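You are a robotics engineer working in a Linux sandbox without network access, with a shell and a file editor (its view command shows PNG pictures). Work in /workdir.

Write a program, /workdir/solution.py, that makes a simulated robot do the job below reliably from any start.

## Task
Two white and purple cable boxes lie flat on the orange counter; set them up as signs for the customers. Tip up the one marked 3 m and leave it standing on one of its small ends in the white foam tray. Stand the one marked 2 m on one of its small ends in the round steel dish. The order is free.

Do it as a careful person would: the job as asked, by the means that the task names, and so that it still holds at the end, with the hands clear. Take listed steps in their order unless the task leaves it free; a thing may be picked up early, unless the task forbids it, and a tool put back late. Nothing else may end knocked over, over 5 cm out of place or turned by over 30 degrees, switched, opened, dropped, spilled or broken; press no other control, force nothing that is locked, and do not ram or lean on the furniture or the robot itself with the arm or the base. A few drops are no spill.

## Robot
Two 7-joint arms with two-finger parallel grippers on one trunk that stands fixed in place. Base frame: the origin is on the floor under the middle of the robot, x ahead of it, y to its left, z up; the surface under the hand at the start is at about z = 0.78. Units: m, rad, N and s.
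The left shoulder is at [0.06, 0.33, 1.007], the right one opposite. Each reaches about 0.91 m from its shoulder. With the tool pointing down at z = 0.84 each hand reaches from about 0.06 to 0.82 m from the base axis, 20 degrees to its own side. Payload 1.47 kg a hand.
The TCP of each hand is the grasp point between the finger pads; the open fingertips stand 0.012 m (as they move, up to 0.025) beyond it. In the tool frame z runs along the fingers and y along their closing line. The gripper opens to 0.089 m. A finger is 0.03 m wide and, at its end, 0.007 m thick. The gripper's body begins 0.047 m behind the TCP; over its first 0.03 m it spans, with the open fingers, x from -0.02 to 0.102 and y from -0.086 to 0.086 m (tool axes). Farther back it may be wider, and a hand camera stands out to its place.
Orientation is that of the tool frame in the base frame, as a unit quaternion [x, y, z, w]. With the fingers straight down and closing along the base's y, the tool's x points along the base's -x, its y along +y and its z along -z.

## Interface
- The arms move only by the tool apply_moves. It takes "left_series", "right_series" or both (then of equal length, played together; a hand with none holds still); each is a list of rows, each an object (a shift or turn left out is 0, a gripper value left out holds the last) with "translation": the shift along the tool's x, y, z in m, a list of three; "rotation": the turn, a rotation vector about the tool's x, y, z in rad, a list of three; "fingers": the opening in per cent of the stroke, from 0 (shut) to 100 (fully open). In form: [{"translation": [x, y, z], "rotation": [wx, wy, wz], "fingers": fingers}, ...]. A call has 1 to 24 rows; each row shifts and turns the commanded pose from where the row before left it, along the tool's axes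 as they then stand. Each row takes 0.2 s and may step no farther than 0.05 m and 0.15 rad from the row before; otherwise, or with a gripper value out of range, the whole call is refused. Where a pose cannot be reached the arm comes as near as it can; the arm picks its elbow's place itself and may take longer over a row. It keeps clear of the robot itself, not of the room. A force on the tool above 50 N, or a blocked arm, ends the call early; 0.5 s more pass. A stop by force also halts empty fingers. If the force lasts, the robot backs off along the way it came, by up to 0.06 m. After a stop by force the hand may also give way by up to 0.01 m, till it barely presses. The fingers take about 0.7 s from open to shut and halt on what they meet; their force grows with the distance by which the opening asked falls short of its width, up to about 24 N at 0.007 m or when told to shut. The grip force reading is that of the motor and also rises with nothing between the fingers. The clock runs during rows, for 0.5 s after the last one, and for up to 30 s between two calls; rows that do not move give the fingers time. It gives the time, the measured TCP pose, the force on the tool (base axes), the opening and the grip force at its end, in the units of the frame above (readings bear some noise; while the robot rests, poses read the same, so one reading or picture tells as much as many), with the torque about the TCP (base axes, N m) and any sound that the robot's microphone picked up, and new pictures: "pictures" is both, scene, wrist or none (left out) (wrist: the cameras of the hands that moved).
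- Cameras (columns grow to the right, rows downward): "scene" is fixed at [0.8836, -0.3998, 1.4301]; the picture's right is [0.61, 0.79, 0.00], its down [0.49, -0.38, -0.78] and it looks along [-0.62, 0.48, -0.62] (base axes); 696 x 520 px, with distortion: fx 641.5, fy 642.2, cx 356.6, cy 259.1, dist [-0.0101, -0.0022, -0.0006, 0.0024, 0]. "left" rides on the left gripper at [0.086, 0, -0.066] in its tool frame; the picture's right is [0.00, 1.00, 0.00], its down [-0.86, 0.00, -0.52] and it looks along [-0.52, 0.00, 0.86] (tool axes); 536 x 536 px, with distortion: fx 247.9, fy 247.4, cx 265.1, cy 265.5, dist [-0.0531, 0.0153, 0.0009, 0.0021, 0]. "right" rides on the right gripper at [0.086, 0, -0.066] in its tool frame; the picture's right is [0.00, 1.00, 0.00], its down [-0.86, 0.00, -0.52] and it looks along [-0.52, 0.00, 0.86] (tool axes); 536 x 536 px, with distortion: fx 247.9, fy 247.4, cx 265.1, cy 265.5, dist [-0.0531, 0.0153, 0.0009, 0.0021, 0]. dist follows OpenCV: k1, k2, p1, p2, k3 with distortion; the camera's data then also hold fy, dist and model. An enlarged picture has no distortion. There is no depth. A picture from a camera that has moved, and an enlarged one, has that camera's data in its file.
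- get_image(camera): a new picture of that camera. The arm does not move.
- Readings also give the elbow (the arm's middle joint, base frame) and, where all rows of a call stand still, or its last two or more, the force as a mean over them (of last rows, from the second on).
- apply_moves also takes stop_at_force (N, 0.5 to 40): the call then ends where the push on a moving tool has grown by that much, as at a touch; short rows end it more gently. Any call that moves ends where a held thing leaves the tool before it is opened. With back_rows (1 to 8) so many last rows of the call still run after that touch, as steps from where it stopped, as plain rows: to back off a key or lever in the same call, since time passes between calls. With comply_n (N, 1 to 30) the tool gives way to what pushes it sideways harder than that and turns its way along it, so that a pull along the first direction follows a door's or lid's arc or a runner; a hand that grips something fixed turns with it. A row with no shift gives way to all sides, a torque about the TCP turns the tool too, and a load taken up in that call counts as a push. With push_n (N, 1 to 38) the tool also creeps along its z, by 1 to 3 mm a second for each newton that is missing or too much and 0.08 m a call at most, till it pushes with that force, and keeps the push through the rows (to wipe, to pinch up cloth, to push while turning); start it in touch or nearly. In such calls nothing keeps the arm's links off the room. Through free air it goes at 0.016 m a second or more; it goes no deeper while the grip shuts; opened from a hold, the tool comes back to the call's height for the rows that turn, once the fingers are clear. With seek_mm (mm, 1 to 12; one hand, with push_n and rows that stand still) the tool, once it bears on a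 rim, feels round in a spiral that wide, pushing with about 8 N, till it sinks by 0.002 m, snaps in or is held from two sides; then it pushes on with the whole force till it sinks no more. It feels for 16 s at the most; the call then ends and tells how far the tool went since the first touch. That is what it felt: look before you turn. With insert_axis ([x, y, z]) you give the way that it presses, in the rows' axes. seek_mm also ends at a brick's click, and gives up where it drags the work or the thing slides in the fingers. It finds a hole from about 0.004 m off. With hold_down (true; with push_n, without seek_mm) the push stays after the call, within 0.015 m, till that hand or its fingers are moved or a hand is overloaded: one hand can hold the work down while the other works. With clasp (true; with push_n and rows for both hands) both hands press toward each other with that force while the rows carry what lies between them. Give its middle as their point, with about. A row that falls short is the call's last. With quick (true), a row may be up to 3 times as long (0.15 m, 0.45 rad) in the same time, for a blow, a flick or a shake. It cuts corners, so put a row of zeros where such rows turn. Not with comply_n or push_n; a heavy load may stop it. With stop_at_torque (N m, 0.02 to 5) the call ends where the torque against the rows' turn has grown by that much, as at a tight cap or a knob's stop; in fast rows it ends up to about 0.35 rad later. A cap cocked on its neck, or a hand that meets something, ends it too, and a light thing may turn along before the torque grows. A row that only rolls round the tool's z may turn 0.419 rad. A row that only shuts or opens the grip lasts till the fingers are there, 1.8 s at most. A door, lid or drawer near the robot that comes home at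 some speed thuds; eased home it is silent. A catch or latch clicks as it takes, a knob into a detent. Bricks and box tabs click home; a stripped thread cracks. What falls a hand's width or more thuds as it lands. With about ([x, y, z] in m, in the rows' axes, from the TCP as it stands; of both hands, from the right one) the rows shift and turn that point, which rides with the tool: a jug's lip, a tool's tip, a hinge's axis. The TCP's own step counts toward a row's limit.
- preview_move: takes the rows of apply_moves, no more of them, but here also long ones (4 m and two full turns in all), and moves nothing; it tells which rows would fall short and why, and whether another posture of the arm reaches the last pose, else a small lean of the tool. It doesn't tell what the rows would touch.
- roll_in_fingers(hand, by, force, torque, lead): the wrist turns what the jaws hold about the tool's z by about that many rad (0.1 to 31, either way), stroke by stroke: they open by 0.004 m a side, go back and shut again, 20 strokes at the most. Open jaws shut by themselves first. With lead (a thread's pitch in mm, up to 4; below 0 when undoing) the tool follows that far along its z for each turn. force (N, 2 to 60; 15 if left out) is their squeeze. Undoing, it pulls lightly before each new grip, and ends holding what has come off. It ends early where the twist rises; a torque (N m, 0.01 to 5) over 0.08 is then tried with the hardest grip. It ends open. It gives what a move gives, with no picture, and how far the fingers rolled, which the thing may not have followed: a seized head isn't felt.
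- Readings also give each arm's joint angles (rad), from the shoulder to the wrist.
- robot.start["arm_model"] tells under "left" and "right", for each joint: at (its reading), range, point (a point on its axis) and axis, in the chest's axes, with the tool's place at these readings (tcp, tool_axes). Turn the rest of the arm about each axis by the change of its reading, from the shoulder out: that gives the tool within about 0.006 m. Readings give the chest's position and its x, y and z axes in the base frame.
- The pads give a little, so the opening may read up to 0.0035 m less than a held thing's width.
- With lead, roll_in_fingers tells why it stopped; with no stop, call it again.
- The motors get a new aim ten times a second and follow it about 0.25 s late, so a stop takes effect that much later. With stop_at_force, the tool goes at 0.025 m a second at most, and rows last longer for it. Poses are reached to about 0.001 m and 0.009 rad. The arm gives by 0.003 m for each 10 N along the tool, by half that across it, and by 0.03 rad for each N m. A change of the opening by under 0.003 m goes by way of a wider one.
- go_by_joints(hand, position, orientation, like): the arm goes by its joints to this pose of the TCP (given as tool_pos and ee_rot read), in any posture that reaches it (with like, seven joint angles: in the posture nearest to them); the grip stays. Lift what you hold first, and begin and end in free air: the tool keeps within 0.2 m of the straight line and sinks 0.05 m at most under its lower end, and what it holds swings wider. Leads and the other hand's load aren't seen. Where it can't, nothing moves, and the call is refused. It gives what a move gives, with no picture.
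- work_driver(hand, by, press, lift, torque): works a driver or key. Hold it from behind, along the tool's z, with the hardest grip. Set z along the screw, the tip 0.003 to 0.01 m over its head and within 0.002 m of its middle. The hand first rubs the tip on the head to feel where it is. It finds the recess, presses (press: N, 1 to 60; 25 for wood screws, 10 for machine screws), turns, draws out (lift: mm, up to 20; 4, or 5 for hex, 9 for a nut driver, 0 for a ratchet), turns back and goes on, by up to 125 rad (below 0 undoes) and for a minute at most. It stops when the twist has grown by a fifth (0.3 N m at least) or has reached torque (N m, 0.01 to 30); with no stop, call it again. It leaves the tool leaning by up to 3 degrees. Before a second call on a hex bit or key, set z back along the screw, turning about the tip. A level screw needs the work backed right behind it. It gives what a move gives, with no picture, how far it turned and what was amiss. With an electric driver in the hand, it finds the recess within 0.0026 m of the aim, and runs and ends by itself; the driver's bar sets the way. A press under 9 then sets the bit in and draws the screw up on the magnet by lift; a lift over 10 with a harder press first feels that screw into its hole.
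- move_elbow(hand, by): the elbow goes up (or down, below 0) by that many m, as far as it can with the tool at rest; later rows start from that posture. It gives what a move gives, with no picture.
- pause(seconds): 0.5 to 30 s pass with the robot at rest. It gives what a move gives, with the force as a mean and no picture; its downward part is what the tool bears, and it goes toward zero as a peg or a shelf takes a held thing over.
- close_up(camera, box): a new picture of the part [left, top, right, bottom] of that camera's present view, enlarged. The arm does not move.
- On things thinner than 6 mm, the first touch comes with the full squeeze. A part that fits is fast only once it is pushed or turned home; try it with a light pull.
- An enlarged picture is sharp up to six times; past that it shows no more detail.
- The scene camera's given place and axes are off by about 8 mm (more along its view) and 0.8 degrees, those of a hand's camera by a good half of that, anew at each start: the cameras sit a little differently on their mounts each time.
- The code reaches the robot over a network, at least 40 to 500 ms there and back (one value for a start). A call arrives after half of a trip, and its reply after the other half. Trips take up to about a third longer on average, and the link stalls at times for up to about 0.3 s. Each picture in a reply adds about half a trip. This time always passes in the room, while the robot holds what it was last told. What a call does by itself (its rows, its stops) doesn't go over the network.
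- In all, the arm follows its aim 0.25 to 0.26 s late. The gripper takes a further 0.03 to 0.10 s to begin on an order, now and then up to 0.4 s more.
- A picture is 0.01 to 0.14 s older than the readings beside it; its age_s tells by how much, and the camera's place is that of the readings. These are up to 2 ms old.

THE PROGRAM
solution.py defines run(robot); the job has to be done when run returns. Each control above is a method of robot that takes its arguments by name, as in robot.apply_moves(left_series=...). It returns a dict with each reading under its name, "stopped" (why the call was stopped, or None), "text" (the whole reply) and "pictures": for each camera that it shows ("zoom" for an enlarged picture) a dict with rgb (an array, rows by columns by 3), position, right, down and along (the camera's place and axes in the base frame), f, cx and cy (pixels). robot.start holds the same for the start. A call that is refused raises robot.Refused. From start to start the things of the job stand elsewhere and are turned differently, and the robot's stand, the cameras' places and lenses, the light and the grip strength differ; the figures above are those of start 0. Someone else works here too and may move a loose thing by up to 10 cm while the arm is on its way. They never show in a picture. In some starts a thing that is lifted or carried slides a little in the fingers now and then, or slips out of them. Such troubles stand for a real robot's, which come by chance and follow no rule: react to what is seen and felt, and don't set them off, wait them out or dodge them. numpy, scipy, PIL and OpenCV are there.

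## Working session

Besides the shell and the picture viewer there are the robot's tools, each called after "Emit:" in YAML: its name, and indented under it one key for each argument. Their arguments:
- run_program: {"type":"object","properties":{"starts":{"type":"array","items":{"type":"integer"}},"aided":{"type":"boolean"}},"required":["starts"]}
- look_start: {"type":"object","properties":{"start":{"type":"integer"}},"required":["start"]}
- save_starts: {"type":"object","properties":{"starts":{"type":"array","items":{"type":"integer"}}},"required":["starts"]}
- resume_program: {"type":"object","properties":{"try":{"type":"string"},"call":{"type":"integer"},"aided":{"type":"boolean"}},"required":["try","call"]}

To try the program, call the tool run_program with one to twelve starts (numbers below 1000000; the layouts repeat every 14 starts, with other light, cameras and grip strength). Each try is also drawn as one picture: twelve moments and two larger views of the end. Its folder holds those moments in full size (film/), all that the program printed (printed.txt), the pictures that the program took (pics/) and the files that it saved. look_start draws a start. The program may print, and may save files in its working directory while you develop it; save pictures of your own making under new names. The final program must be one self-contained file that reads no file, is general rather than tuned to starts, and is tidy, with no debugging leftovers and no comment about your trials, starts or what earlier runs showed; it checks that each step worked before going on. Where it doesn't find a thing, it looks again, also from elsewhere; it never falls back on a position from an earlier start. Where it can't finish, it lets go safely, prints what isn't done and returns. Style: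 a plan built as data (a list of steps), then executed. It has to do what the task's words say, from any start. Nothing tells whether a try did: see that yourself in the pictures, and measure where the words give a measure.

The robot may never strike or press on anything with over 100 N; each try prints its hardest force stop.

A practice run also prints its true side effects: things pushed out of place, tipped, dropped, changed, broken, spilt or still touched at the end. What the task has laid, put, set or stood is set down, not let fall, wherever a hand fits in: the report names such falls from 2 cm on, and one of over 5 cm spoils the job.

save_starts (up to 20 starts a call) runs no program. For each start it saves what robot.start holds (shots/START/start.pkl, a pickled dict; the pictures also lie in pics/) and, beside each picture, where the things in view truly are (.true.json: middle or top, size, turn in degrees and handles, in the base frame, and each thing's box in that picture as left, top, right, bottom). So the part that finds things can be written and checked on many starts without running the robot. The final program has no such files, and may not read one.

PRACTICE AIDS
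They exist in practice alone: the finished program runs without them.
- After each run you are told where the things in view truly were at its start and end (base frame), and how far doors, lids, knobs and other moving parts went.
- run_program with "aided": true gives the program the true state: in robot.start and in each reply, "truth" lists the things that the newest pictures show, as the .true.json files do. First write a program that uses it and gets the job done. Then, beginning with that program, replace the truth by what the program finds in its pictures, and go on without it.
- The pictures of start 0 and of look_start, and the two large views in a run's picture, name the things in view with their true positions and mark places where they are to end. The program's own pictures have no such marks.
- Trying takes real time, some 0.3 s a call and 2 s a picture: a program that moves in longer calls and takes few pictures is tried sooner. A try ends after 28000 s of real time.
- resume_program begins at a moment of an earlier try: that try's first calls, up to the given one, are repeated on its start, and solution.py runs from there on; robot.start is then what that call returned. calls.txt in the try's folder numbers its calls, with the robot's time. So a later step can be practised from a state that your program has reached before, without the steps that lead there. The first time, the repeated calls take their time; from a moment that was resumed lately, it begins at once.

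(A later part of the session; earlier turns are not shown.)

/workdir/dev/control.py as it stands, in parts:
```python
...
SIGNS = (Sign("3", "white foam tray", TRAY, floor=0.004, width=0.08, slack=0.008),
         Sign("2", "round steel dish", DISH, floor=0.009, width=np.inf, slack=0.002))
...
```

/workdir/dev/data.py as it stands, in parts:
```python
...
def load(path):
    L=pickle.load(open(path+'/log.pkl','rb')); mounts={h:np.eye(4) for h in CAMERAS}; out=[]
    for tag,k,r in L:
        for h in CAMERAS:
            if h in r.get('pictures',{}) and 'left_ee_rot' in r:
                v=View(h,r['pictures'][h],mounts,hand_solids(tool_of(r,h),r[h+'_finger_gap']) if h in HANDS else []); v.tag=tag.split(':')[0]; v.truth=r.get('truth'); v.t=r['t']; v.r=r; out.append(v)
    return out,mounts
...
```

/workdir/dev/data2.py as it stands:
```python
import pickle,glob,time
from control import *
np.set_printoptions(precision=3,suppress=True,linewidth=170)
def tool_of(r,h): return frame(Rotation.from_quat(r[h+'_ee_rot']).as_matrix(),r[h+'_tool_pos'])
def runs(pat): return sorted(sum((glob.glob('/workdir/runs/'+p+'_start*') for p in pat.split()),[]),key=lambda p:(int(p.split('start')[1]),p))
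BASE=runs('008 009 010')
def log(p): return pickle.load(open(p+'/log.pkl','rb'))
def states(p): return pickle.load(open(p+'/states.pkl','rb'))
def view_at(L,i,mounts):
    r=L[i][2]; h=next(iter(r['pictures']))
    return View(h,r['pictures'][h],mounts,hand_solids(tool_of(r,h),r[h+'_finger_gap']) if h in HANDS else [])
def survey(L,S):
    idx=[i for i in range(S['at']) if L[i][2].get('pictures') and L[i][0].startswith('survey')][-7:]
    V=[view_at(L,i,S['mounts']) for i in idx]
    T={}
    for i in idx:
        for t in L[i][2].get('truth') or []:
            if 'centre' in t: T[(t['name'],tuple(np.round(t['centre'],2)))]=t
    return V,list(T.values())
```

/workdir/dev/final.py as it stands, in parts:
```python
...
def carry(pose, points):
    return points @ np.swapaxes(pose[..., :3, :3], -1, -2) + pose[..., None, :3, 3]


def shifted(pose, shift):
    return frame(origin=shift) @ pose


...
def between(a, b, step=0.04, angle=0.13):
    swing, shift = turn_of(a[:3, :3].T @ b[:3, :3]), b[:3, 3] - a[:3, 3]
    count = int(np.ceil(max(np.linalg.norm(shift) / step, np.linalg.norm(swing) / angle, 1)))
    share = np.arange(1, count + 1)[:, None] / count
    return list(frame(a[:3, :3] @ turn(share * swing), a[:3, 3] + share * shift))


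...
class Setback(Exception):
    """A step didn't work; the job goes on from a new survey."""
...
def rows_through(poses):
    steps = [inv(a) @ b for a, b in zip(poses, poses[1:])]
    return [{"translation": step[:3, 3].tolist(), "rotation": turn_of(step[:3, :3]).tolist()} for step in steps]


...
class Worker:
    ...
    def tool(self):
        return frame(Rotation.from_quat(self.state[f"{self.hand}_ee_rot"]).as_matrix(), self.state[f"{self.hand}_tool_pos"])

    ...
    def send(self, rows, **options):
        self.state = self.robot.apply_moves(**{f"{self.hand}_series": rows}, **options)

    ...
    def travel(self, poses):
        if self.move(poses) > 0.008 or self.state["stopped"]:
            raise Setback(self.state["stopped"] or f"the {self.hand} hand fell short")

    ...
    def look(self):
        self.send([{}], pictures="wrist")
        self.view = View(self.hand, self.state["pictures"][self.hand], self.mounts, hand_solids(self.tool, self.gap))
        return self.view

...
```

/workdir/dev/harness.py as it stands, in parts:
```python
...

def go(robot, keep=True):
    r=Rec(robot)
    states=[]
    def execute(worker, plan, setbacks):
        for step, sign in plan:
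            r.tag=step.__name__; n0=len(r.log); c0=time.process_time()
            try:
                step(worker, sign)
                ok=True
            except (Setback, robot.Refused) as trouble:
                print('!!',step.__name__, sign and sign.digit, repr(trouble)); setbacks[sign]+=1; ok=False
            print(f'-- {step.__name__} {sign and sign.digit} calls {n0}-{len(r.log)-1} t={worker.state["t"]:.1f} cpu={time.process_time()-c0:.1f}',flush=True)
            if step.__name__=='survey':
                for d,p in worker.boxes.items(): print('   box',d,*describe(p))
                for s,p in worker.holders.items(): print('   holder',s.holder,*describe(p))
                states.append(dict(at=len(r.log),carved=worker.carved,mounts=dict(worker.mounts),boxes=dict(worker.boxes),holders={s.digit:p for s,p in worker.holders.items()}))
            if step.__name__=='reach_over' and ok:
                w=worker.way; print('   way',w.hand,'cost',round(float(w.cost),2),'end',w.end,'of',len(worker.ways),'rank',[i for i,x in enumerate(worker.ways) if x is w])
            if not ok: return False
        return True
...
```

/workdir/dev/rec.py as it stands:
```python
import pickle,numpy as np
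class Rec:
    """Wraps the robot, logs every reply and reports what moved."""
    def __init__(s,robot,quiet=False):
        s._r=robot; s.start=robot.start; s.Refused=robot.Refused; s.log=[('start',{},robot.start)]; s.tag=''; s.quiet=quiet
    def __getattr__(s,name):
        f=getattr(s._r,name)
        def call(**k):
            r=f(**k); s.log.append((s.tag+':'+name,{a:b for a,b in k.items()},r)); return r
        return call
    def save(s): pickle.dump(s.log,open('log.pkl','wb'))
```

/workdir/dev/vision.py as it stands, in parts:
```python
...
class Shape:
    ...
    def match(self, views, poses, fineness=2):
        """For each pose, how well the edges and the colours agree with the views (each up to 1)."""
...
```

View /workdir/dev/g.png

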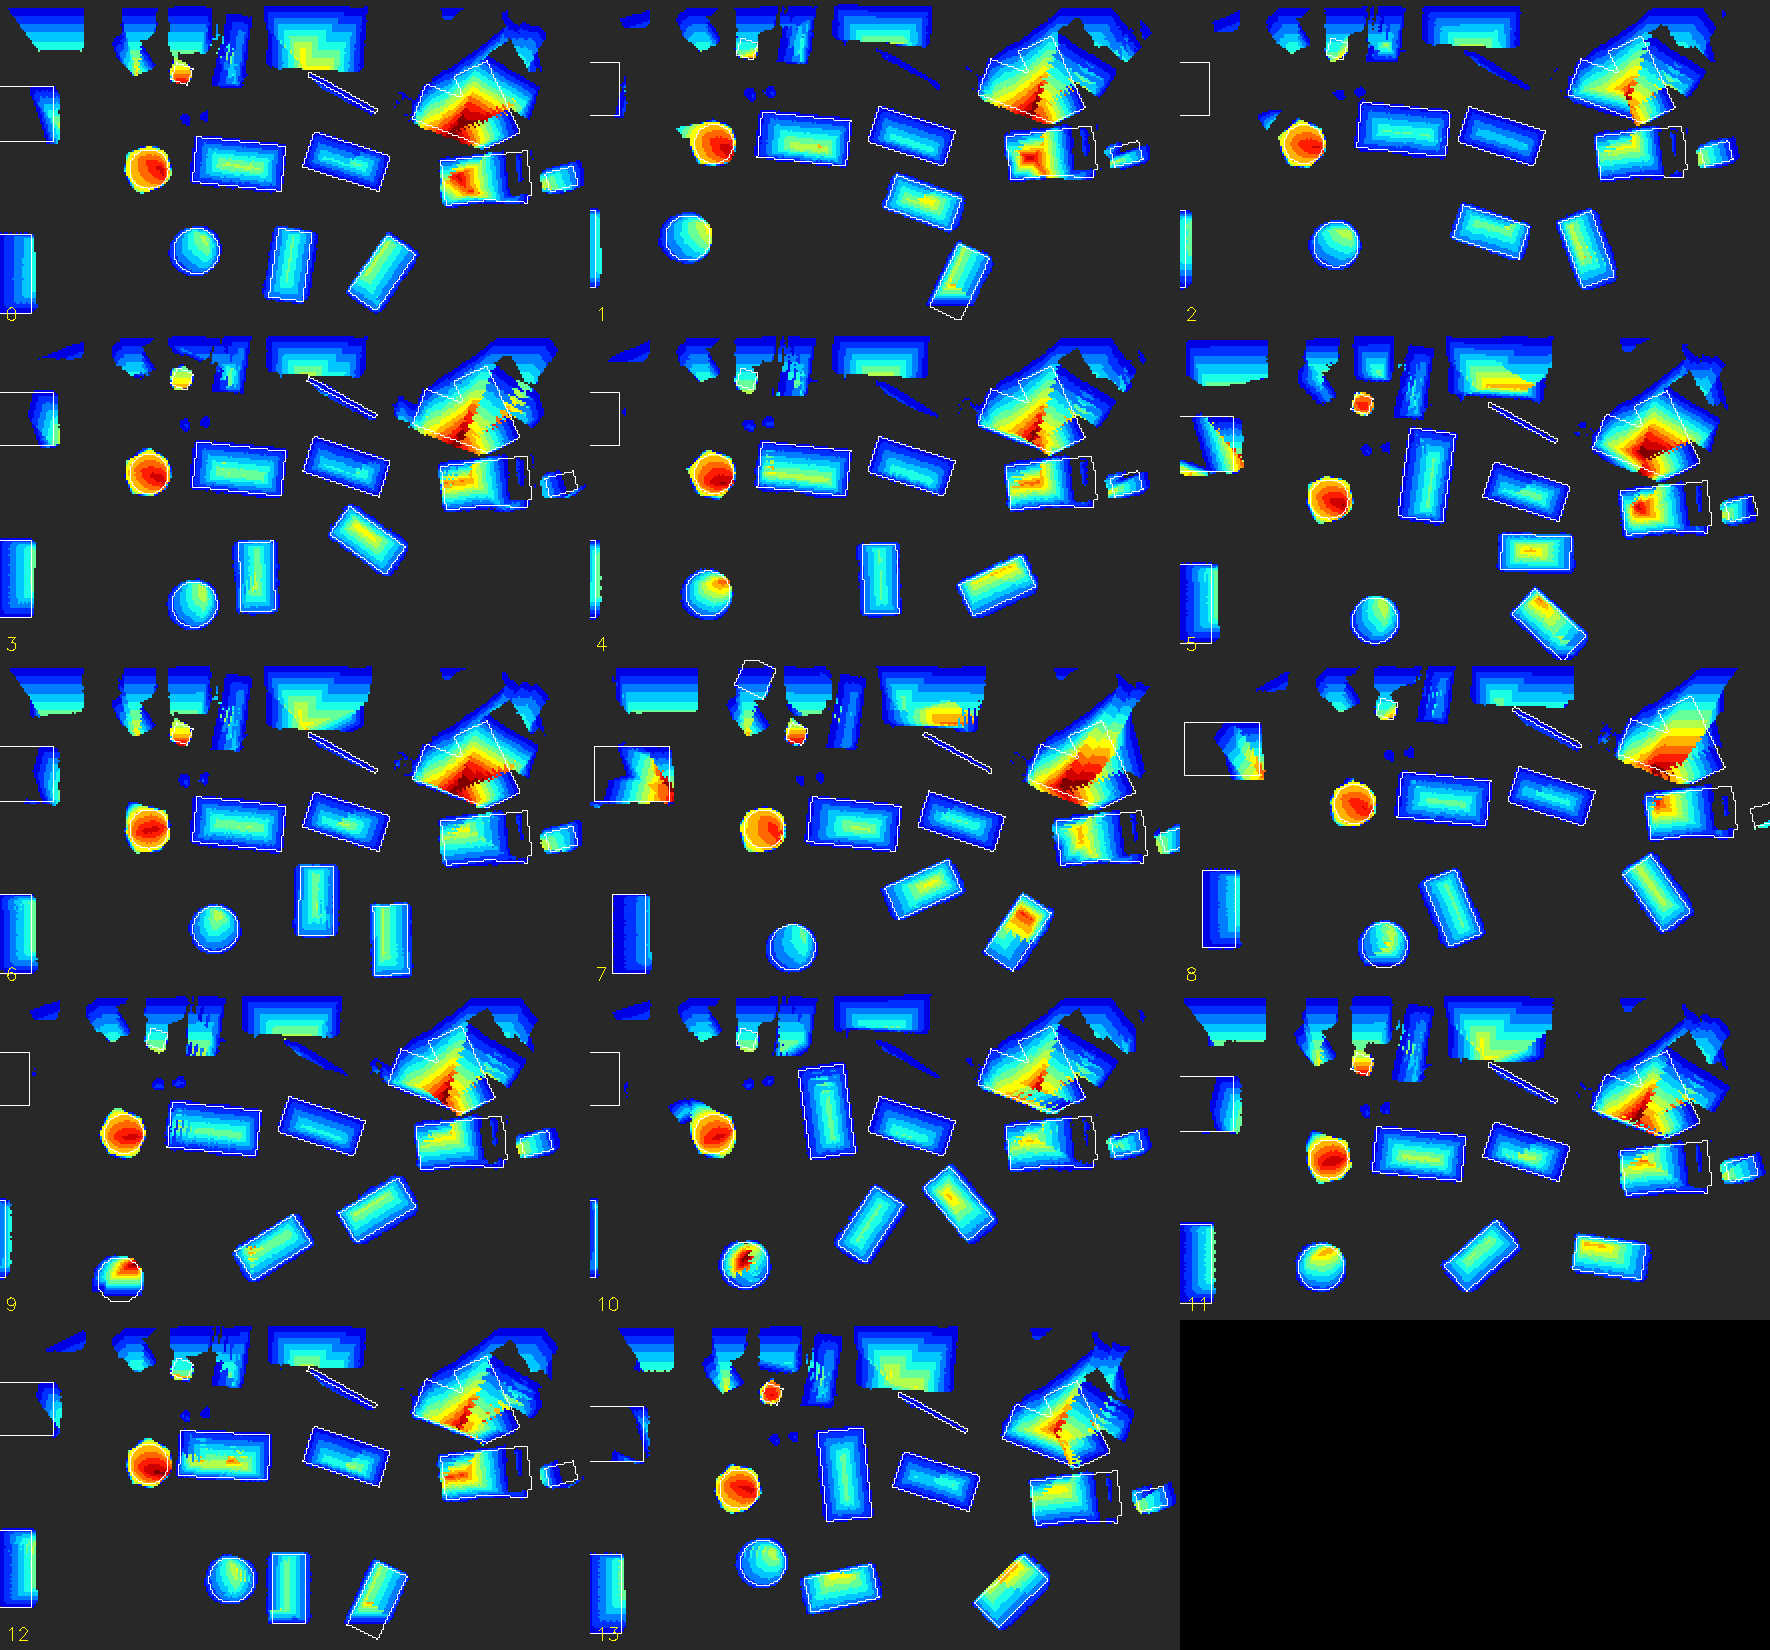

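```bash
cd /workdir; python3 - <<'EOF'
s=open('dev/harness.py').read()
s=s.replace("def go(robot, keep=True):\n    r=Rec(robot)\n",'''def inject(r,plan_drops):
    """Dev only: lets the box go somewhere on the carry."""
    import os
    rng=np.random.default_rng(int(os.getcwd().split('start')[-1].split('/')[0]))
    left={s.digit:plan_drops.get(s.digit,0) for s in SIGNS}
    tip=Worker.tip_up
    def tip_up(self,sign):
        if left[sign.digit]<=0: return tip(self,sign)
        left[sign.digit]-=1
        at=int(rng.integers(8,29)); over=self.way.over
        self.travel([shifted(self.tool,(over[0,2,3]-self.tool[2,3])*UP)])
        path=[self.tool]
        for pose in over[1:at+1]: path+=between(path[-1],pose)
        path+=list(over[at+1:at+3])
        rows=rows_through(path); rows[max(len(rows)-4,0)]['fingers']=84
        for i in range(0,len(rows),24): self.send(rows[i:i+24])
        self.send([{'fingers':0}]); self.look()
        print('## dropped',sign.digit,'at',at,[(t['centre'],t.get('tilt'),t.get('yaw')) for t in self.state.get('truth',[]) if t['name']=='boxed cable'])
        self.last_seen[sign.digit]=over[14 if at>14 else 0]@self.held
        raise Setback('injected drop')
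    control.TRANSFER=tuple(tip_up if f is tip else f for f in control.TRANSFER)

def go(robot, keep=True, drops={}):
    r=Rec(robot); inject(r,drops)
''')
s=s.replace("                states.append(","""                for t in {tuple(t['centre']):t for _,_,x in r.log[n0:] for t in x.get('truth') or [] if t['name']=='boxed cable'}.values(): print('   TRUE',t['centre'],t.get('yaw'),t.get('tilt'),t['foot_top_z'])
                states.append(""")
open('dev/harness.py','w').write(s)
EOF
cat > solution.py <<'EOF'
import sys; sys.path.insert(0,'/workdir/dev')
import harness
def run(robot):
    harness.go(robot,drops={'3':1,'2':1})
EOF
python3 -c "
import sys; sys.path.insert(0,'/workdir/dev'); import harness"
```

```text
(no output)
```

Emit:
run_program:
  starts: [0,1,2,3,4,5,6,7]
  aided: true

```text
start 0: the program ran to its end; ended at 359 s after 156 calls; force stops 0; side effects: none; picture: runs/011_start0/film.png
truly, at the start (base frame, m): boxed cable middle [0.392, -0.186, 0.795], turned 55.0 degrees; foam screen tray middle [0.61, 0.1, 0.787], turned 84.0 degrees; boxed cable middle [0.408, -0.003, 0.795], turned 82.0 degrees; steel screw dish middle [0.436, 0.185, 0.792], turned 76.0 degrees; pen pot middle [0.6, 0.28, 0.829], turned 90.0 degrees; phone middle [0.615, -0.115, 0.784], turned 162.0 degrees; opening pick middle [0.698, 0.21, 0.78], turned 110.0 degrees; alcohol bottle cap middle [0.79, 0.214, 0.898], turned -110.0 degrees; opening pick middle [0.707, 0.169, 0.78], turned -120.0 degrees; boxed screen guard middle [0.582, -0.395, 0.795], turned -173.0 degrees; phone middle [0.575, -0.4, 0.784], turned 176.0 degrees
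truly, at the end (base frame, m): boxed cable middle [0.619, 0.104, 0.854], turned 83.0 degrees; foam screen tray middle [0.616, 0.105, 0.787], turned 83.0 degrees; boxed cable middle [0.438, 0.188, 0.86], turned 148.0 degrees; steel screw dish middle [0.437, 0.187, 0.792], turned 75.0 degrees; new phone screen middle [0.39, 0.55, 0.781], turned 90.0 degrees
truly, parts that move: UV lamp start button slides from 0 (shut) to 2 (open) mm: -0 at the start, -0 to -0 on the way, -0 at the end; glue remover rod turns from 0 (shut) to 360 (open) degrees: 0 at the start, 0 to 0 on the way, 0 at the end; tweezers spring leg turns from 0 (shut) to 3 (open) degrees: -0 at the start, -0 to -0 on the way, -0 at the end; contact cleaner spray button slides from 0 (shut) to 2 (open) mm: -0 at the start, -0 to -0 on the way, -0 at the end; glue remover power button slides from 0 (shut) to 2 (open) mm: -0 at the start, -0 to -0 on the way, -0 at the end
## dropped 3 at 25 [([0.667, 0.079, 0.808], 10, -82.0), ([0.408, -0.003, 0.795], 0, 82.0)]
!! tip_up 3 Setback('injected drop')
## dropped 2 at 21 [([0.619, 0.104, 0.854], 90, 83.0), ([0.399, 0.091, 0.809], 12, 126.0)]
!! tip_up 2 Setback('injected drop')
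Both boxes stand in their places.

start 1: the program ran to its end; ended at 424 s after 179 calls; force stops 0; side effects: none; picture: runs/011_start1/film.png
truly, at the start (base frame, m): boxed cable middle [0.532, -0.089, 0.795], turned -20.0 degrees; foam screen tray middle [0.66, 0.15, 0.787], turned 84.0 degrees; boxed cable middle [0.373, -0.161, 0.795], turned 65.0 degrees; steel screw dish middle [0.462, 0.382, 0.792], turned 175.0 degrees; pen pot middle [0.65, 0.33, 0.829], turned 90.0 degrees; opening pick middle [0.748, 0.26, 0.78], turned 110.0 degrees; new phone screen middle [0.44, 0.6, 0.781], turned 90.0 degrees; opening pick middle [0.757, 0.219, 0.78], turned -120.0 degrees; alcohol bottle cap middle [0.84, 0.264, 0.898], turned -110.0 degrees; phone middle [0.665, -0.065, 0.784], turned 162.0 degrees; alcohol bottle middle [0.84, 0.264, 0.841], turned -110.0 degrees; UV lamp start button middle [0.742, 0.595, 0.888], slid to -0.0 (shut 0.0, open 0.002)
truly, at the end (base frame, m): boxed cable middle [0.662, 0.15, 0.854], turned 84.0 degrees; foam screen tray middle [0.66, 0.15, 0.787], turned 84.0 degrees; boxed cable middle [0.461, 0.383, 0.861], turned 166.0 degrees; steel screw dish middle [0.46, 0.382, 0.792], turned 175.0 degrees; new phone screen middle [0.44, 0.6, 0.781], turned 90.0 degrees
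truly, parts that move: UV lamp start button slides from 0 (shut) to 2 (open) mm: -0 at the start, -0 to -0 on the way, -0 at the end; tweezers spring leg turns from 0 (shut) to 3 (open) degrees: -0 at the start, -0 to -0 on the way, -0 at the end; glue remover rod turns from 0 (shut) to 360 (open) degrees: 0 at the start, 0 to 0 on the way, 0 at the end; glue remover power button slides from 0 (shut) to 2 (open) mm: -0 at the start, -0 to -0 on the way, -0 at the end
## dropped 3 at 17 [([0.626, 0.055, 0.808], 11, -61.0), ([0.373, -0.161, 0.795], 0, 65.0)]
!! tip_up 3 Setback('injected drop')
!! take_hold 2 Setback('the box is no longer where it was')
## dropped 2 at 18 [([0.662, 0.15, 0.854], 90, 84.0), ([0.417, 0.155, 0.795], 0, 43.0)]
!! tip_up 2 Setback('injected drop')
Both boxes stand in their places.

start 2: the program ran to its end; ended at 453 s after 181 calls; force stops 0; side effects: none; picture: runs/011_start2/film.png
truly, at the start (base frame, m): boxed cable middle [0.439, -0.236, 0.795], turned 110.0 degrees; foam screen tray middle [0.679, 0.131, 0.787], turned -96.0 degrees; boxed cable middle [0.474, -0.044, 0.795], turned 162.0 degrees; steel screw dish middle [0.449, 0.266, 0.792], turned 53.0 degrees; phone middle [0.665, -0.065, 0.784], turned 162.0 degrees; boxed screen guard middle [0.632, -0.345, 0.795], turned -173.0 degrees; phone middle [0.625, -0.35, 0.784], turned 176.0 degrees; stretched pink rubber band middle [0.74, -0.28, 0.787]; pink rubber band middle [0.777, -0.187, 0.781]; rubber-banded phone middle [0.756, -0.286, 0.787], turned -21.0 degrees; stretched green rubber band middle [0.752, -0.298, 0.788]; stretched green rubber band middle [0.772, -0.246, 0.787]; green rubber band middle [0.784, -0.176, 0.784]; pen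 pot middle [0.65, 0.33, 0.829], turned 90.0 degrees; orange rubber band middle [0.787, -0.145, 0.781]; stretched pink rubber band middle [0.732, -0.349, 0.789]
truly, at the end (base frame, m): boxed cable middle [0.679, 0.13, 0.854], turned 84.0 degrees; foam screen tray middle [0.679, 0.131, 0.787], turned -96.0 degrees; boxed cable middle [0.447, 0.266, 0.86], turned -55.0 degrees; steel screw dish middle [0.448, 0.266, 0.792], turned 53.0 degrees; new phone screen middle [0.44, 0.6, 0.781], turned 90.0 degrees
truly, parts that move: tweezers spring leg turns from 0 (shut) to 3 (open) degrees: -0 at the start, -0 to -0 on the way, -0 at the end; glue remover rod turns from 0 (shut) to 360 (open) degrees: 0 at the start, 0 to 0 on the way, 0 at the end; contact cleaner spray button slides from 0 (shut) to 2 (open) mm: -0 at the start, -0 to -0 on the way, -0 at the end
!! take_hold 3 Setback('the box is no longer where it was')
## dropped 3 at 25 [([0.671, 0.106, 0.809], 0, -90.0), ([0.474, -0.044, 0.795], 0, 162.0)]
!! tip_up 3 Setback('injected drop')
## dropped 2 at 13 [([0.679, 0.13, 0.854], 90, 84.0), ([0.469, -0.004, 0.795], 0, 179.0)]
!! tip_up 2 Setback('injected drop')
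Both boxes stand in their places.

start 3: the program ran to its end; ended at 520 s after 226 calls; force stops 0; side effects: none; picture: runs/011_start3/film.png
truly, at the start (base frame, m): boxed cable middle [0.517, -0.157, 0.795], turned 144.0 degrees; foam screen tray middle [0.66, 0.1, 0.787], turned 84.0 degrees; boxed cable middle [0.445, 0.064, 0.795], turned 92.0 degrees; steel screw dish middle [0.389, 0.189, 0.792], turned 95.0 degrees; pen pot middle [0.65, 0.28, 0.829], turned 90.0 degrees; new phone screen middle [0.44, 0.55, 0.781], turned 90.0 degrees; opening pick middle [0.748, 0.21, 0.78], turned 110.0 degrees; phone middle [0.665, -0.115, 0.784], turned 162.0 degrees; opening pick middle [0.757, 0.169, 0.78], turned -120.0 degrees; alcohol bottle cap middle [0.84, 0.214, 0.898], turned -110.0 degrees
truly, at the end (base frame, m): boxed cable middle [0.659, 0.099, 0.854], turned -96.0 degrees; foam screen tray middle [0.66, 0.101, 0.787], turned 84.0 degrees; boxed cable middle [0.381, 0.222, 0.861], turned 1.0 degrees; steel screw dish middle [0.382, 0.223, 0.792], turned 96.0 degrees
truly, parts that move: tweezers spring leg turns from 0 (shut) to 3 (open) degrees: -0 at the start, -0 to -0 on the way, -0 at the end; glue remover rod turns from 0 (shut) to 360 (open) degrees: 0 at the start, 0 to 0 on the way, 0 at the end; UV lamp start button slides from 0 (shut) to 2 (open) mm: -0 at the start, -0 to -0 on the way, -0 at the end
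## dropped 3 at 25 [([0.526, -0.141, 0.795], 0, 153.0), ([0.445, 0.064, 0.795], 0, 92.0)]
!! tip_up 3 Setback('injected drop')
## dropped 2 at 9 [([0.659, 0.099, 0.854], 90, -96.0), ([0.421, 0.102, 0.795], 0, 83.0)]
!! tip_up 2 Setback('injected drop')
!! tip_up 2 Setback('the box has slid to the fingertips')
!! set_down 2 Setback('the round steel dish is no longer where it was')
Both boxes stand in their places.

start 4: the program ran to its end; ended at 443 s after 183 calls; force stops 0; side effects: none; picture: runs/011_start4/film.png
truly, at the start (base frame, m): boxed cable middle [0.426, -0.237, 0.795], turned -155.0 degrees; foam screen tray middle [0.66, 0.15, 0.787], turned 84.0 degrees; boxed cable middle [0.44, -0.003, 0.795], turned -88.0 degrees; steel screw dish middle [0.411, 0.342, 0.792], turned 169.0 degrees; phone middle [0.665, -0.065, 0.784], turned 162.0 degrees; boxed screen guard middle [0.632, -0.345, 0.795], turned -173.0 degrees
truly, at the end (base frame, m): boxed cable middle [0.663, 0.151, 0.854], turned 86.0 degrees; foam screen tray middle [0.663, 0.15, 0.787], turned 85.0 degrees; boxed cable middle [0.411, 0.342, 0.861], turned 2.0 degrees; steel screw dish middle [0.411, 0.342, 0.792], turned 170.0 degrees; new phone screen middle [0.44, 0.6, 0.781], turned 90.0 degrees
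truly, parts that move: tweezers spring leg turns from 0 (shut) to 3 (open) degrees: -0 at the start, -0 to -0 on the way, -0 at the end; glue remover rod turns from 0 (shut) to 360 (open) degrees: 0 at the start, 0 to 0 on the way, 0 at the end; contact cleaner spray button slides from 0 (shut) to 2 (open) mm: -0 at the start, -0 to -0 on the way, -0 at the end; UV lamp start button slides from 0 (shut) to 2 (open) mm: -0 at the start, -0 to -0 on the way, -0 at the end
## dropped 3 at 23 [([0.651, 0.054, 0.808], 7, -96.0), ([0.44, -0.003, 0.795], 0, -88.0)]
!! tip_up 3 Setback('injected drop')
## dropped 2 at 27 [([0.663, 0.151, 0.854], 90, 86.0), ([0.501, 0.388, 0.807], 21, -10.0)]
!! tip_up 2 Setback('injected drop')
!! take_hold 2 Setback('the fingers met something on the way down')
Both boxes stand in their places.

start 5: the program ran to its end; ended at 347 s after 157 calls; force stops 0; side effects: none; picture: runs/011_start5/film.png
truly, at the start (base frame, m): boxed cable middle [0.348, -0.16, 0.795], turned 137.0 degrees; foam screen tray middle [0.648, 0.085, 0.787], turned 172.0 degrees; boxed cable middle [0.493, -0.134, 0.795], turned -1.0 degrees; steel screw dish middle [0.357, 0.188, 0.792], turned -61.0 degrees; pen pot middle [0.6, 0.28, 0.829], turned 90.0 degrees; phone middle [0.615, -0.115, 0.784], turned 162.0 degrees; opening pick middle [0.698, 0.21, 0.78], turned 110.0 degrees; opening pick middle [0.707, 0.169, 0.78], turned -120.0 degrees; alcohol bottle cap middle [0.79, 0.214, 0.898], turned -110.0 degrees; alcohol bottle middle [0.79, 0.214, 0.841], turned -110.0 degrees; boxed screen guard middle [0.582, -0.395, 0.795], turned -173.0 degrees; new phone screen middle [0.39, 0.55, 0.781], turned 90.0 degrees; phone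 middle [0.575, -0.4, 0.784], turned 176.0 degrees
truly, at the end (base frame, m): boxed cable middle [0.649, 0.087, 0.854], turned -8.0 degrees; foam screen tray middle [0.648, 0.085, 0.787], turned 172.0 degrees; boxed cable middle [0.357, 0.188, 0.859], turned -33.0 degrees; steel screw dish middle [0.357, 0.188, 0.792], turned -60.0 degrees; new phone screen middle [0.39, 0.55, 0.781], turned 90.0 degrees
truly, parts that move: UV lamp start button slides from 0 (shut) to 2 (open) mm: -0 at the start, -0 to -0 on the way, -0 at the end; contact cleaner spray button slides from 0 (shut) to 2 (open) mm: -0 at the start, -0 to -0 on the way, -0 at the end; glue remover rod turns from 0 (shut) to 360 (open) degrees: 0 at the start, 0 to 0 on the way, 0 at the end; tweezers spring leg turns from 0 (shut) to 3 (open) degrees: -0 at the start, -0 to -0 on the way, -0 at the end; glue remover power button slides from 0 (shut) to 2 (open) mm: -0 at the start, -0 to -0 on the way, -0 at the end
## dropped 3 at 22 [([0.566, -0.041, 0.812], 19, 169.0), ([0.492, -0.135, 0.795], 0, 0.0)]
!! tip_up 3 Setback('injected drop')
## dropped 2 at 24 [([0.649, 0.087, 0.854], 90, -8.0), ([0.358, 0.166, 0.82], 0, 18.0)]
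!! tip_up 2 Setback('injected drop')
Both boxes stand in their places.

start 6: the program ran to its end; ended at 431 s after 189 calls; force stops 0; side effects: none; picture: runs/011_start6/film.png
truly, at the start (base frame, m): boxed cable middle [0.378, -0.204, 0.795], turned 91.0 degrees; foam screen tray middle [0.61, 0.1, 0.787], turned 84.0 degrees; boxed cable middle [0.457, -0.055, 0.795], turned 89.0 degrees; steel screw dish middle [0.4, 0.147, 0.792], turned 163.0 degrees; pen pot middle [0.6, 0.28, 0.829], turned 90.0 degrees; phone middle [0.615, -0.115, 0.784], turned 162.0 degrees
truly, at the end (base frame, m): boxed cable middle [0.611, 0.1, 0.854], turned -96.0 degrees; foam screen tray middle [0.61, 0.1, 0.787], turned 84.0 degrees; boxed cable middle [0.4, 0.149, 0.861], turned 147.0 degrees; steel screw dish middle [0.401, 0.149, 0.792], turned 163.0 degrees; new phone screen middle [0.39, 0.55, 0.781], turned 90.0 degrees
truly, parts that move: UV lamp start button slides from 0 (shut) to 2 (open) mm: -0 at the start, -0 to -0 on the way, -0 at the end; contact cleaner spray button slides from 0 (shut) to 2 (open) mm: -0 at the start, -0 to -0 on the way, -0 at the end; glue remover rod turns from 0 (shut) to 360 (open) degrees: 0 at the start, 0 to 0 on the way, 0 at the end; tweezers spring leg turns from 0 (shut) to 3 (open) degrees: -0 at the start, -0 to -0 on the way, -0 at the end
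## dropped 3 at 17 [([0.378, -0.202, 0.795], 0, 92.0), ([0.457, -0.055, 0.795], 0, 89.0)]
!! tip_up 3 Setback('injected drop')
## dropped 2 at 19 [([0.611, 0.1, 0.854], 90, -96.0), ([0.395, 0.027, 0.795], 0, 128.0)]
!! tip_up 2 Setback('injected drop')
!! tip_up 2 Setback('the box has slid to the fingertips')
Both boxes stand in their places.

start 7: the program ran to its end; ended at 358 s after 155 calls; force stops 0; side effects: none; picture: runs/011_start7/film.png
truly, at the start (base frame, m): boxed cable middle [0.393, -0.278, 0.795], turned -124.0 degrees; foam screen tray middle [0.61, 0.05, 0.787], turned 84.0 degrees; boxed cable middle [0.479, -0.089, 0.795], turned -156.0 degrees; steel screw dish middle [0.363, 0.173, 0.792], turned 53.0 degrees; phone middle [0.615, -0.165, 0.784], turned 162.0 degrees; boxed screen guard middle [0.582, -0.445, 0.795], turned -173.0 degrees; phone middle [0.575, -0.45, 0.784], turned 176.0 degrees; pen pot middle [0.6, 0.23, 0.829], turned 90.0 degrees; stretched pink rubber band middle [0.69, -0.38, 0.787]; rubber-banded phone middle [0.706, -0.386, 0.787], turned -21.0 degrees; stretched green rubber band middle [0.702, -0.398, 0.788]; stretched green rubber band middle [0.722, -0.346, 0.787]; pink rubber band middle [0.727, -0.287, 0.781]; stretched pink rubber band middle [0.682, -0.45, 0.789]; green rubber band middle [0.734, -0.276, 0.784]; orange rubber band middle [0.737, -0.245, 0.781]
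truly, at the end (base frame, m): boxed cable middle [0.613, 0.05, 0.854], turned 84.0 degrees; foam screen tray middle [0.61, 0.05, 0.787], turned 84.0 degrees; boxed cable middle [0.361, 0.176, 0.861], turned 14.0 degrees; steel screw dish middle [0.361, 0.176, 0.792], turned 52.0 degrees; new phone screen middle [0.39, 0.5, 0.781], turned 90.0 degrees
truly, parts that move: UV lamp start button slides from 0 (shut) to 2 (open) mm: -0 at the start, -0 to -0 on the way, -0 at the end; tweezers spring leg turns from 0 (shut) to 3 (open) degrees: -0 at the start, -0 to -0 on the way, -0 at the end; glue remover rod turns from 0 (shut) to 360 (open) degrees: 0 at the start, 0 to 0 on the way, 0 at the end; contact cleaner spray button slides from 0 (shut) to 2 (open) mm: -0 at the start, -0 to -0 on the way, -0 at the end; glue remover power button slides from 0 (shut) to 2 (open) mm: -0 at the start, -0 to -0 on the way, -0 at the end
## dropped 3 at 27 [([0.667, 0.011, 0.807], 9, -92.0), ([0.479, -0.089, 0.795], 0, -156.0)]
!! tip_up 3 Setback('injected drop')
## dropped 2 at 21 [([0.613, 0.05, 0.854], 90, 84.0), ([0.33, 0.085, 0.795], 0, 71.0)]
!! tip_up 2 Setback('injected drop')
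Both boxes stand in their places.
```

```bash
cd /workdir; sed -n '/dropped 2/,$p' runs/011_start3/out.txt | grep -v "^-- \(confirm\|plan\|let\)"; python3 - <<'EOF'
import pickle
L=pickle.load(open('/workdir/runs/011_start3/log.pkl','rb'))
last=None
for i,(t,k,r) in enumerate(L):
    d=[x['centre'] for x in r.get('truth') or [] if 'dish' in x['name']]
    if d and d[0]!=last: print(i,t,r.get('t'),d[0]); last=d[0]
EOF
```

```text
## dropped 2 at 9 [([0.659, 0.099, 0.854], 90, -96.0), ([0.421, 0.102, 0.795], 0, 83.0)]
!! tip_up 2 Setback('injected drop')
-- tip_up 2 calls 97-100 t=217.5 cpu=0.0
-- clear_hands None calls 101-104 t=229.4 cpu=0.0
-- survey None calls 105-119 t=259.6 cpu=10.8
   box 2 [0.4218, 0.1032, 0.7955] 83.1 0.1
   box 3 [0.6599, 0.0995, 0.8546] -95.8 90.1
   holder white foam tray [0.6609, 0.1021, 0.7924] -95.9 0.1
   holder round steel dish [0.3897, 0.1908, 0.7918] 136.0 0.1
   TRUE [0.659, 0.099, 0.854] -96.0 90 [0.784, 0.924]
   TRUE [0.421, 0.102, 0.795] 83.0 0 [0.78, 0.81]
-- reach_over 2 calls 120-121 t=274.8 cpu=0.0
   way left cost 6.09 end [ 0. -1.  0.] of 536 rank [0]
      fit call 123 size 0.14 match [0.85 0.87] moved 1.5 [0.4231, 0.1034, 0.7964] 83.2 0.1
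      fit call 125 size 0.14 match [0.85 0.86] moved 0.2 [0.4231, 0.1034, 0.7958] 83.2 0.1
      fit call 128 size 0.14 match [0.8  0.83] moved 1.5 [0.4229, 0.1048, 0.796] 83.2 0.1
-- take_hold 2 calls 122-128 t=285.1 cpu=0.6
      fit call 130 size 0.14 match [0.8  0.86] moved 24.3 [0.4257, 0.1036, 0.8235] 83.4 23.8
!! tip_up 2 Setback('the box has slid to the fingertips')
-- tip_up 2 calls 129-130 t=287.2 cpu=0.8
-- clear_hands None calls 131-136 t=303.6 cpu=0.1
-- survey None calls 137-151 t=332.3 cpu=13.8
   box 2 [0.4229, 0.1047, 0.7956] 83.0 0.6
   box 3 [0.6599, 0.0995, 0.8544] -95.7 90.1
   holder white foam tray [0.6613, 0.1017, 0.79] -96.0 0.1
   holder round steel dish [0.3896, 0.192, 0.7919] 136.0 0.2
   TRUE [0.659, 0.099, 0.854] -96.0 90 [0.784, 0.924]
   TRUE [0.422, 0.103, 0.795] 83.0 0 [0.78, 0.81]
-- reach_over 2 calls 152-153 t=351.2 cpu=0.0
   way left cost 6.0 end [ 0. -1.  0.] of 538 rank [0]
      fit call 155 size 0.14 match [0.85 0.89] moved 1.3 [0.4237, 0.1049, 0.7966] 83.1 0.6
      fit call 157 size 0.14 match [0.84 0.87] moved 1.0 [0.4243, 0.1049, 0.7963] 83.1 0.5
      fit call 160 size 0.14 match [0.79 0.78] moved 1.5 [0.4234, 0.106, 0.7958] 83.4 0.5
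-- take_hold 2 calls 154-160 t=362.0 cpu=0.9
      fit call 162 size 0.14 match [0.83 0.78] moved 0.5 [0.4227, 0.1062, 0.8464] 83.4 0.4
      fit call 164 size 0.14 match [0.78 0.9 ] moved 35.8 [0.4243, 0.1698, 0.8759] 140.6 67.8
      fit call 166 size 0.14 match [0.75 0.81] moved 1.0 [0.3814, 0.229, 0.9311] -164.3 112.6
-- tip_up 2 calls 161-166 t=374.8 cpu=2.6
      fit call 166 size 0.09 match [0.9  0.96] moved 31.7 [0.3824, 0.2228, 0.7938] 135.8 0.2
!! set_down 2 Setback('the round steel dish is no longer where it was')
-- set_down 2 calls 167-166 t=374.8 cpu=0.2
-- clear_hands None calls 167-173 t=394.8 cpu=0.1
-- survey None calls 174-188 t=424.9 cpu=11.4
   box 2 [0.4171, 0.1064, 0.7955] 83.2 0.2
   box 3 [0.6599, 0.0995, 0.8545] -95.8 90.1
   holder white foam tray [0.6612, 0.1018, 0.7904] -96.0 0.1
   holder round steel dish [0.3827, 0.2249, 0.7916] 136.0 0.3
   TRUE [0.659, 0.099, 0.854] -96.0 90 [0.784, 0.924]
   TRUE [0.417, 0.105, 0.795] 83.0 0 [0.78, 0.81]
-- reach_over 2 calls 189-190 t=443.9 cpu=0.0
   way right cost 2.42 end [0. 1. 0.] of 516 rank [0]
      fit call 192 size 0.14 match [0.85 0.88] moved 1.6 [0.4163, 0.1051, 0.7959] 83.3 0.1
      fit call 194 size 0.14 match [0.85 0.87] moved 0.7 [0.4158, 0.1046, 0.7954] 83.3 0.1
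      fit call 197 size 0.14 match [0.82 0.8 ] moved 1.0 [0.4156, 0.1037, 0.7959] 83.4 0.1
-- take_hold 2 calls 191-197 t=456.0 cpu=0.7
      fit call 199 size 0.14 match [0.83 0.8 ] moved 0.2 [0.4143, 0.1021, 0.8391] 83.5 0.3
      fit call 201 size 0.14 match [0.79 0.83] moved 23.8 [0.3914, 0.1781, 0.8508] 42.0 62.8
      fit call 203 size 0.14 match [0.73 0.68] moved 3.6 [0.3835, 0.2468, 0.9371] 0.6 107.7
-- tip_up 2 calls 198-203 t=468.6 cpu=2.4
      fit call 203 size 0.09 match [0.72 0.75] moved 3.3 [0.382, 0.2218, 0.7926] 136.0 0.3
      fit call 205 size 0.14 match [0.73 0.76] moved 0.4 [0.3806, 0.2226, 0.8988] 0.7 89.9
      fit call 205 size 0.09 match [0.71 0.8 ] moved 3.4 [0.3819, 0.2217, 0.7928] 136.0 0.3
      fit call 207 size 0.14 match [0.72 0.61] moved 0.3 [0.3819, 0.2225, 0.8613] 0.7 90.0
-- set_down 2 calls 204-207 t=477.2 cpu=1.8
-- clear_hands 2 calls 210-211 t=489.9 cpu=0.0
-- survey 2 calls 212-226 t=520.0 cpu=14.1
   box 3 [0.6599, 0.0996, 0.8545] -95.8 90.1
   box 2 [0.3818, 0.2236, 0.8618] 0.8 90.3
   holder white foam tray [0.6608, 0.1021, 0.7922] -96.0 0.1
   holder round steel dish [0.3823, 0.2245, 0.7914] 136.0 0.4
   TRUE [0.659, 0.099, 0.854] -96.0 90 [0.784, 0.924]
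   TRUE [0.381, 0.222, 0.861] 1.0 91 [0.79, 0.931]
Both boxes stand in their places.
0 start 0.0 [0.389, 0.189, 0.792]
131 clear_hands:apply_moves 289.2 [0.389, 0.19, 0.792]
163 tip_up:apply_moves 368.7 [0.382, 0.224, 0.792]
206 set_down:apply_moves 476.4 [0.382, 0.223, 0.792]
```

```bash
cd /workdir/dev; cat > t15.py <<'EOF'
from data2 import *
import re,sys
for p in runs(sys.argv[1]):
    L=log(p); prev=None
    for line in open(p+'/out.txt'):
        m=re.match(r'\s+fit call (\d+) size 0.14 match \[(.*?)\] moved (\S+) \[(.*?)\] (\S+) (\S+)',line)
        if not m: continue
        i=int(m[1]); tag=L[i][0].split(':')[0]; r=L[i][2]; h=next(iter(r['pictures'])); T=tool_of(r,h)
        c=np.array(eval(m[4])); loc=carry(inv(T),c[None])[0]; tooltilt=np.degrees(np.arcsin(T[2,0])); rel=float(m[6])+tooltilt
        if tag in('tip_up','set_down') and prev is not None and float(m[3])>3:
            def tcp(loc,rel):
                a=np.radians(rel); return np.array([[np.cos(a),-np.sin(a)],[np.sin(a),np.cos(a)]])@loc[[0,2]]
            print(p[-11:],i,tag,f'tilt {prev[2]:.0f}->{float(m[6]):.0f} centre {float(m[3]):.0f} mm pitch {rel-prev[1]:.0f}',(1000*tcp(prev[0],prev[1])).round(),(1000*tcp(loc,rel)).round(),'grip',r[h+'_grip_force'],f"dt {r['t']-prev[3]:.1f}")
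        prev=(loc,rel,float(m[6]),r['t'])
    for i,(t,k,r) in enumerate(L):
        if 'left the tool' in (r.get('stopped') or ''): print(p[-11:],i,t,'SLIP OUT',r['stopped'][:20])
EOF
python3 t15.py "008 009 010 011"
```

```text
/008_start0 119 set_down tilt 90->77 centre 6 mm pitch -13 [-6. 30.] [-2. 36.] grip 24.4 dt 5.1
/009_start2 31 tip_up tilt 0->70 centre 42 mm pitch 25 [ 3. 32.] [-52.  24.] grip 27.5 dt 5.6
/009_start2 33 tip_up tilt 70->108 centre 5 mm pitch -6 [-52.  24.] [-46.  33.] grip 27.8 dt 5.7
/009_start2 106 tip_up tilt 45->92 centre 4 mm pitch 2 [-7. 31.] [-10.  34.] grip 28.2 dt 5.5
/009_start2 72 tip_up:apply_moves SLIP OUT stopped in row 7 (ri
/011_start2 88 tip_up tilt 1->52 centre 11 mm pitch 6 [-10.  31.] [-23.  34.] grip 27.4 dt 5.8
/011_start2 124 tip_up:apply_moves SLIP OUT stopped in row 9 (ri
/011_start3 130 tip_up tilt 0->24 centre 24 mm pitch 24 [-7. 32.] [-40.  14.] grip 27.2 dt 2.1
/011_start3 164 tip_up tilt 0->68 centre 36 mm pitch 22 [ 0. 32.] [-47.  26.] grip 27.9 dt 5.3
/011_start3 201 tip_up tilt 0->63 centre 24 mm pitch 17 [ 2. 29.] [-29.  35.] grip 27.1 dt 5.0
/011_start3 203 tip_up tilt 63->108 centre 4 mm pitch 0 [-29.  35.] [-31.  38.] grip 27.2 dt 5.5
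/011_start3 29 tip_up:apply_moves SLIP OUT stopped in row 7 (ri
/011_start6 64 tip_up tilt 45->93 centre 4 mm pitch 3 [12. 30.] [ 7. 34.] grip 28.0 dt 4.8
/011_start6 130 tip_up tilt 0->18 centre 30 mm pitch 18 [ 3. 33.] [-37.  30.] grip 27.7 dt 2.2
/011_start6 28 tip_up:apply_moves SLIP OUT stopped in row 3 (le
/010_start8 74 tip_up tilt 47->102 centre 12 mm pitch 10 [ 0. 34.] [-16.  39.] grip 27.7 dt 5.4
010_start13 31 tip_up tilt 0->49 centre 3 mm pitch 4 [11. 27.] [ 9. 31.] grip 20.8 dt 4.7
010_start13 33 tip_up tilt 49->94 centre 6 mm pitch 1 [ 9. 31.] [10. 37.] grip 21.2 dt 5.0
```

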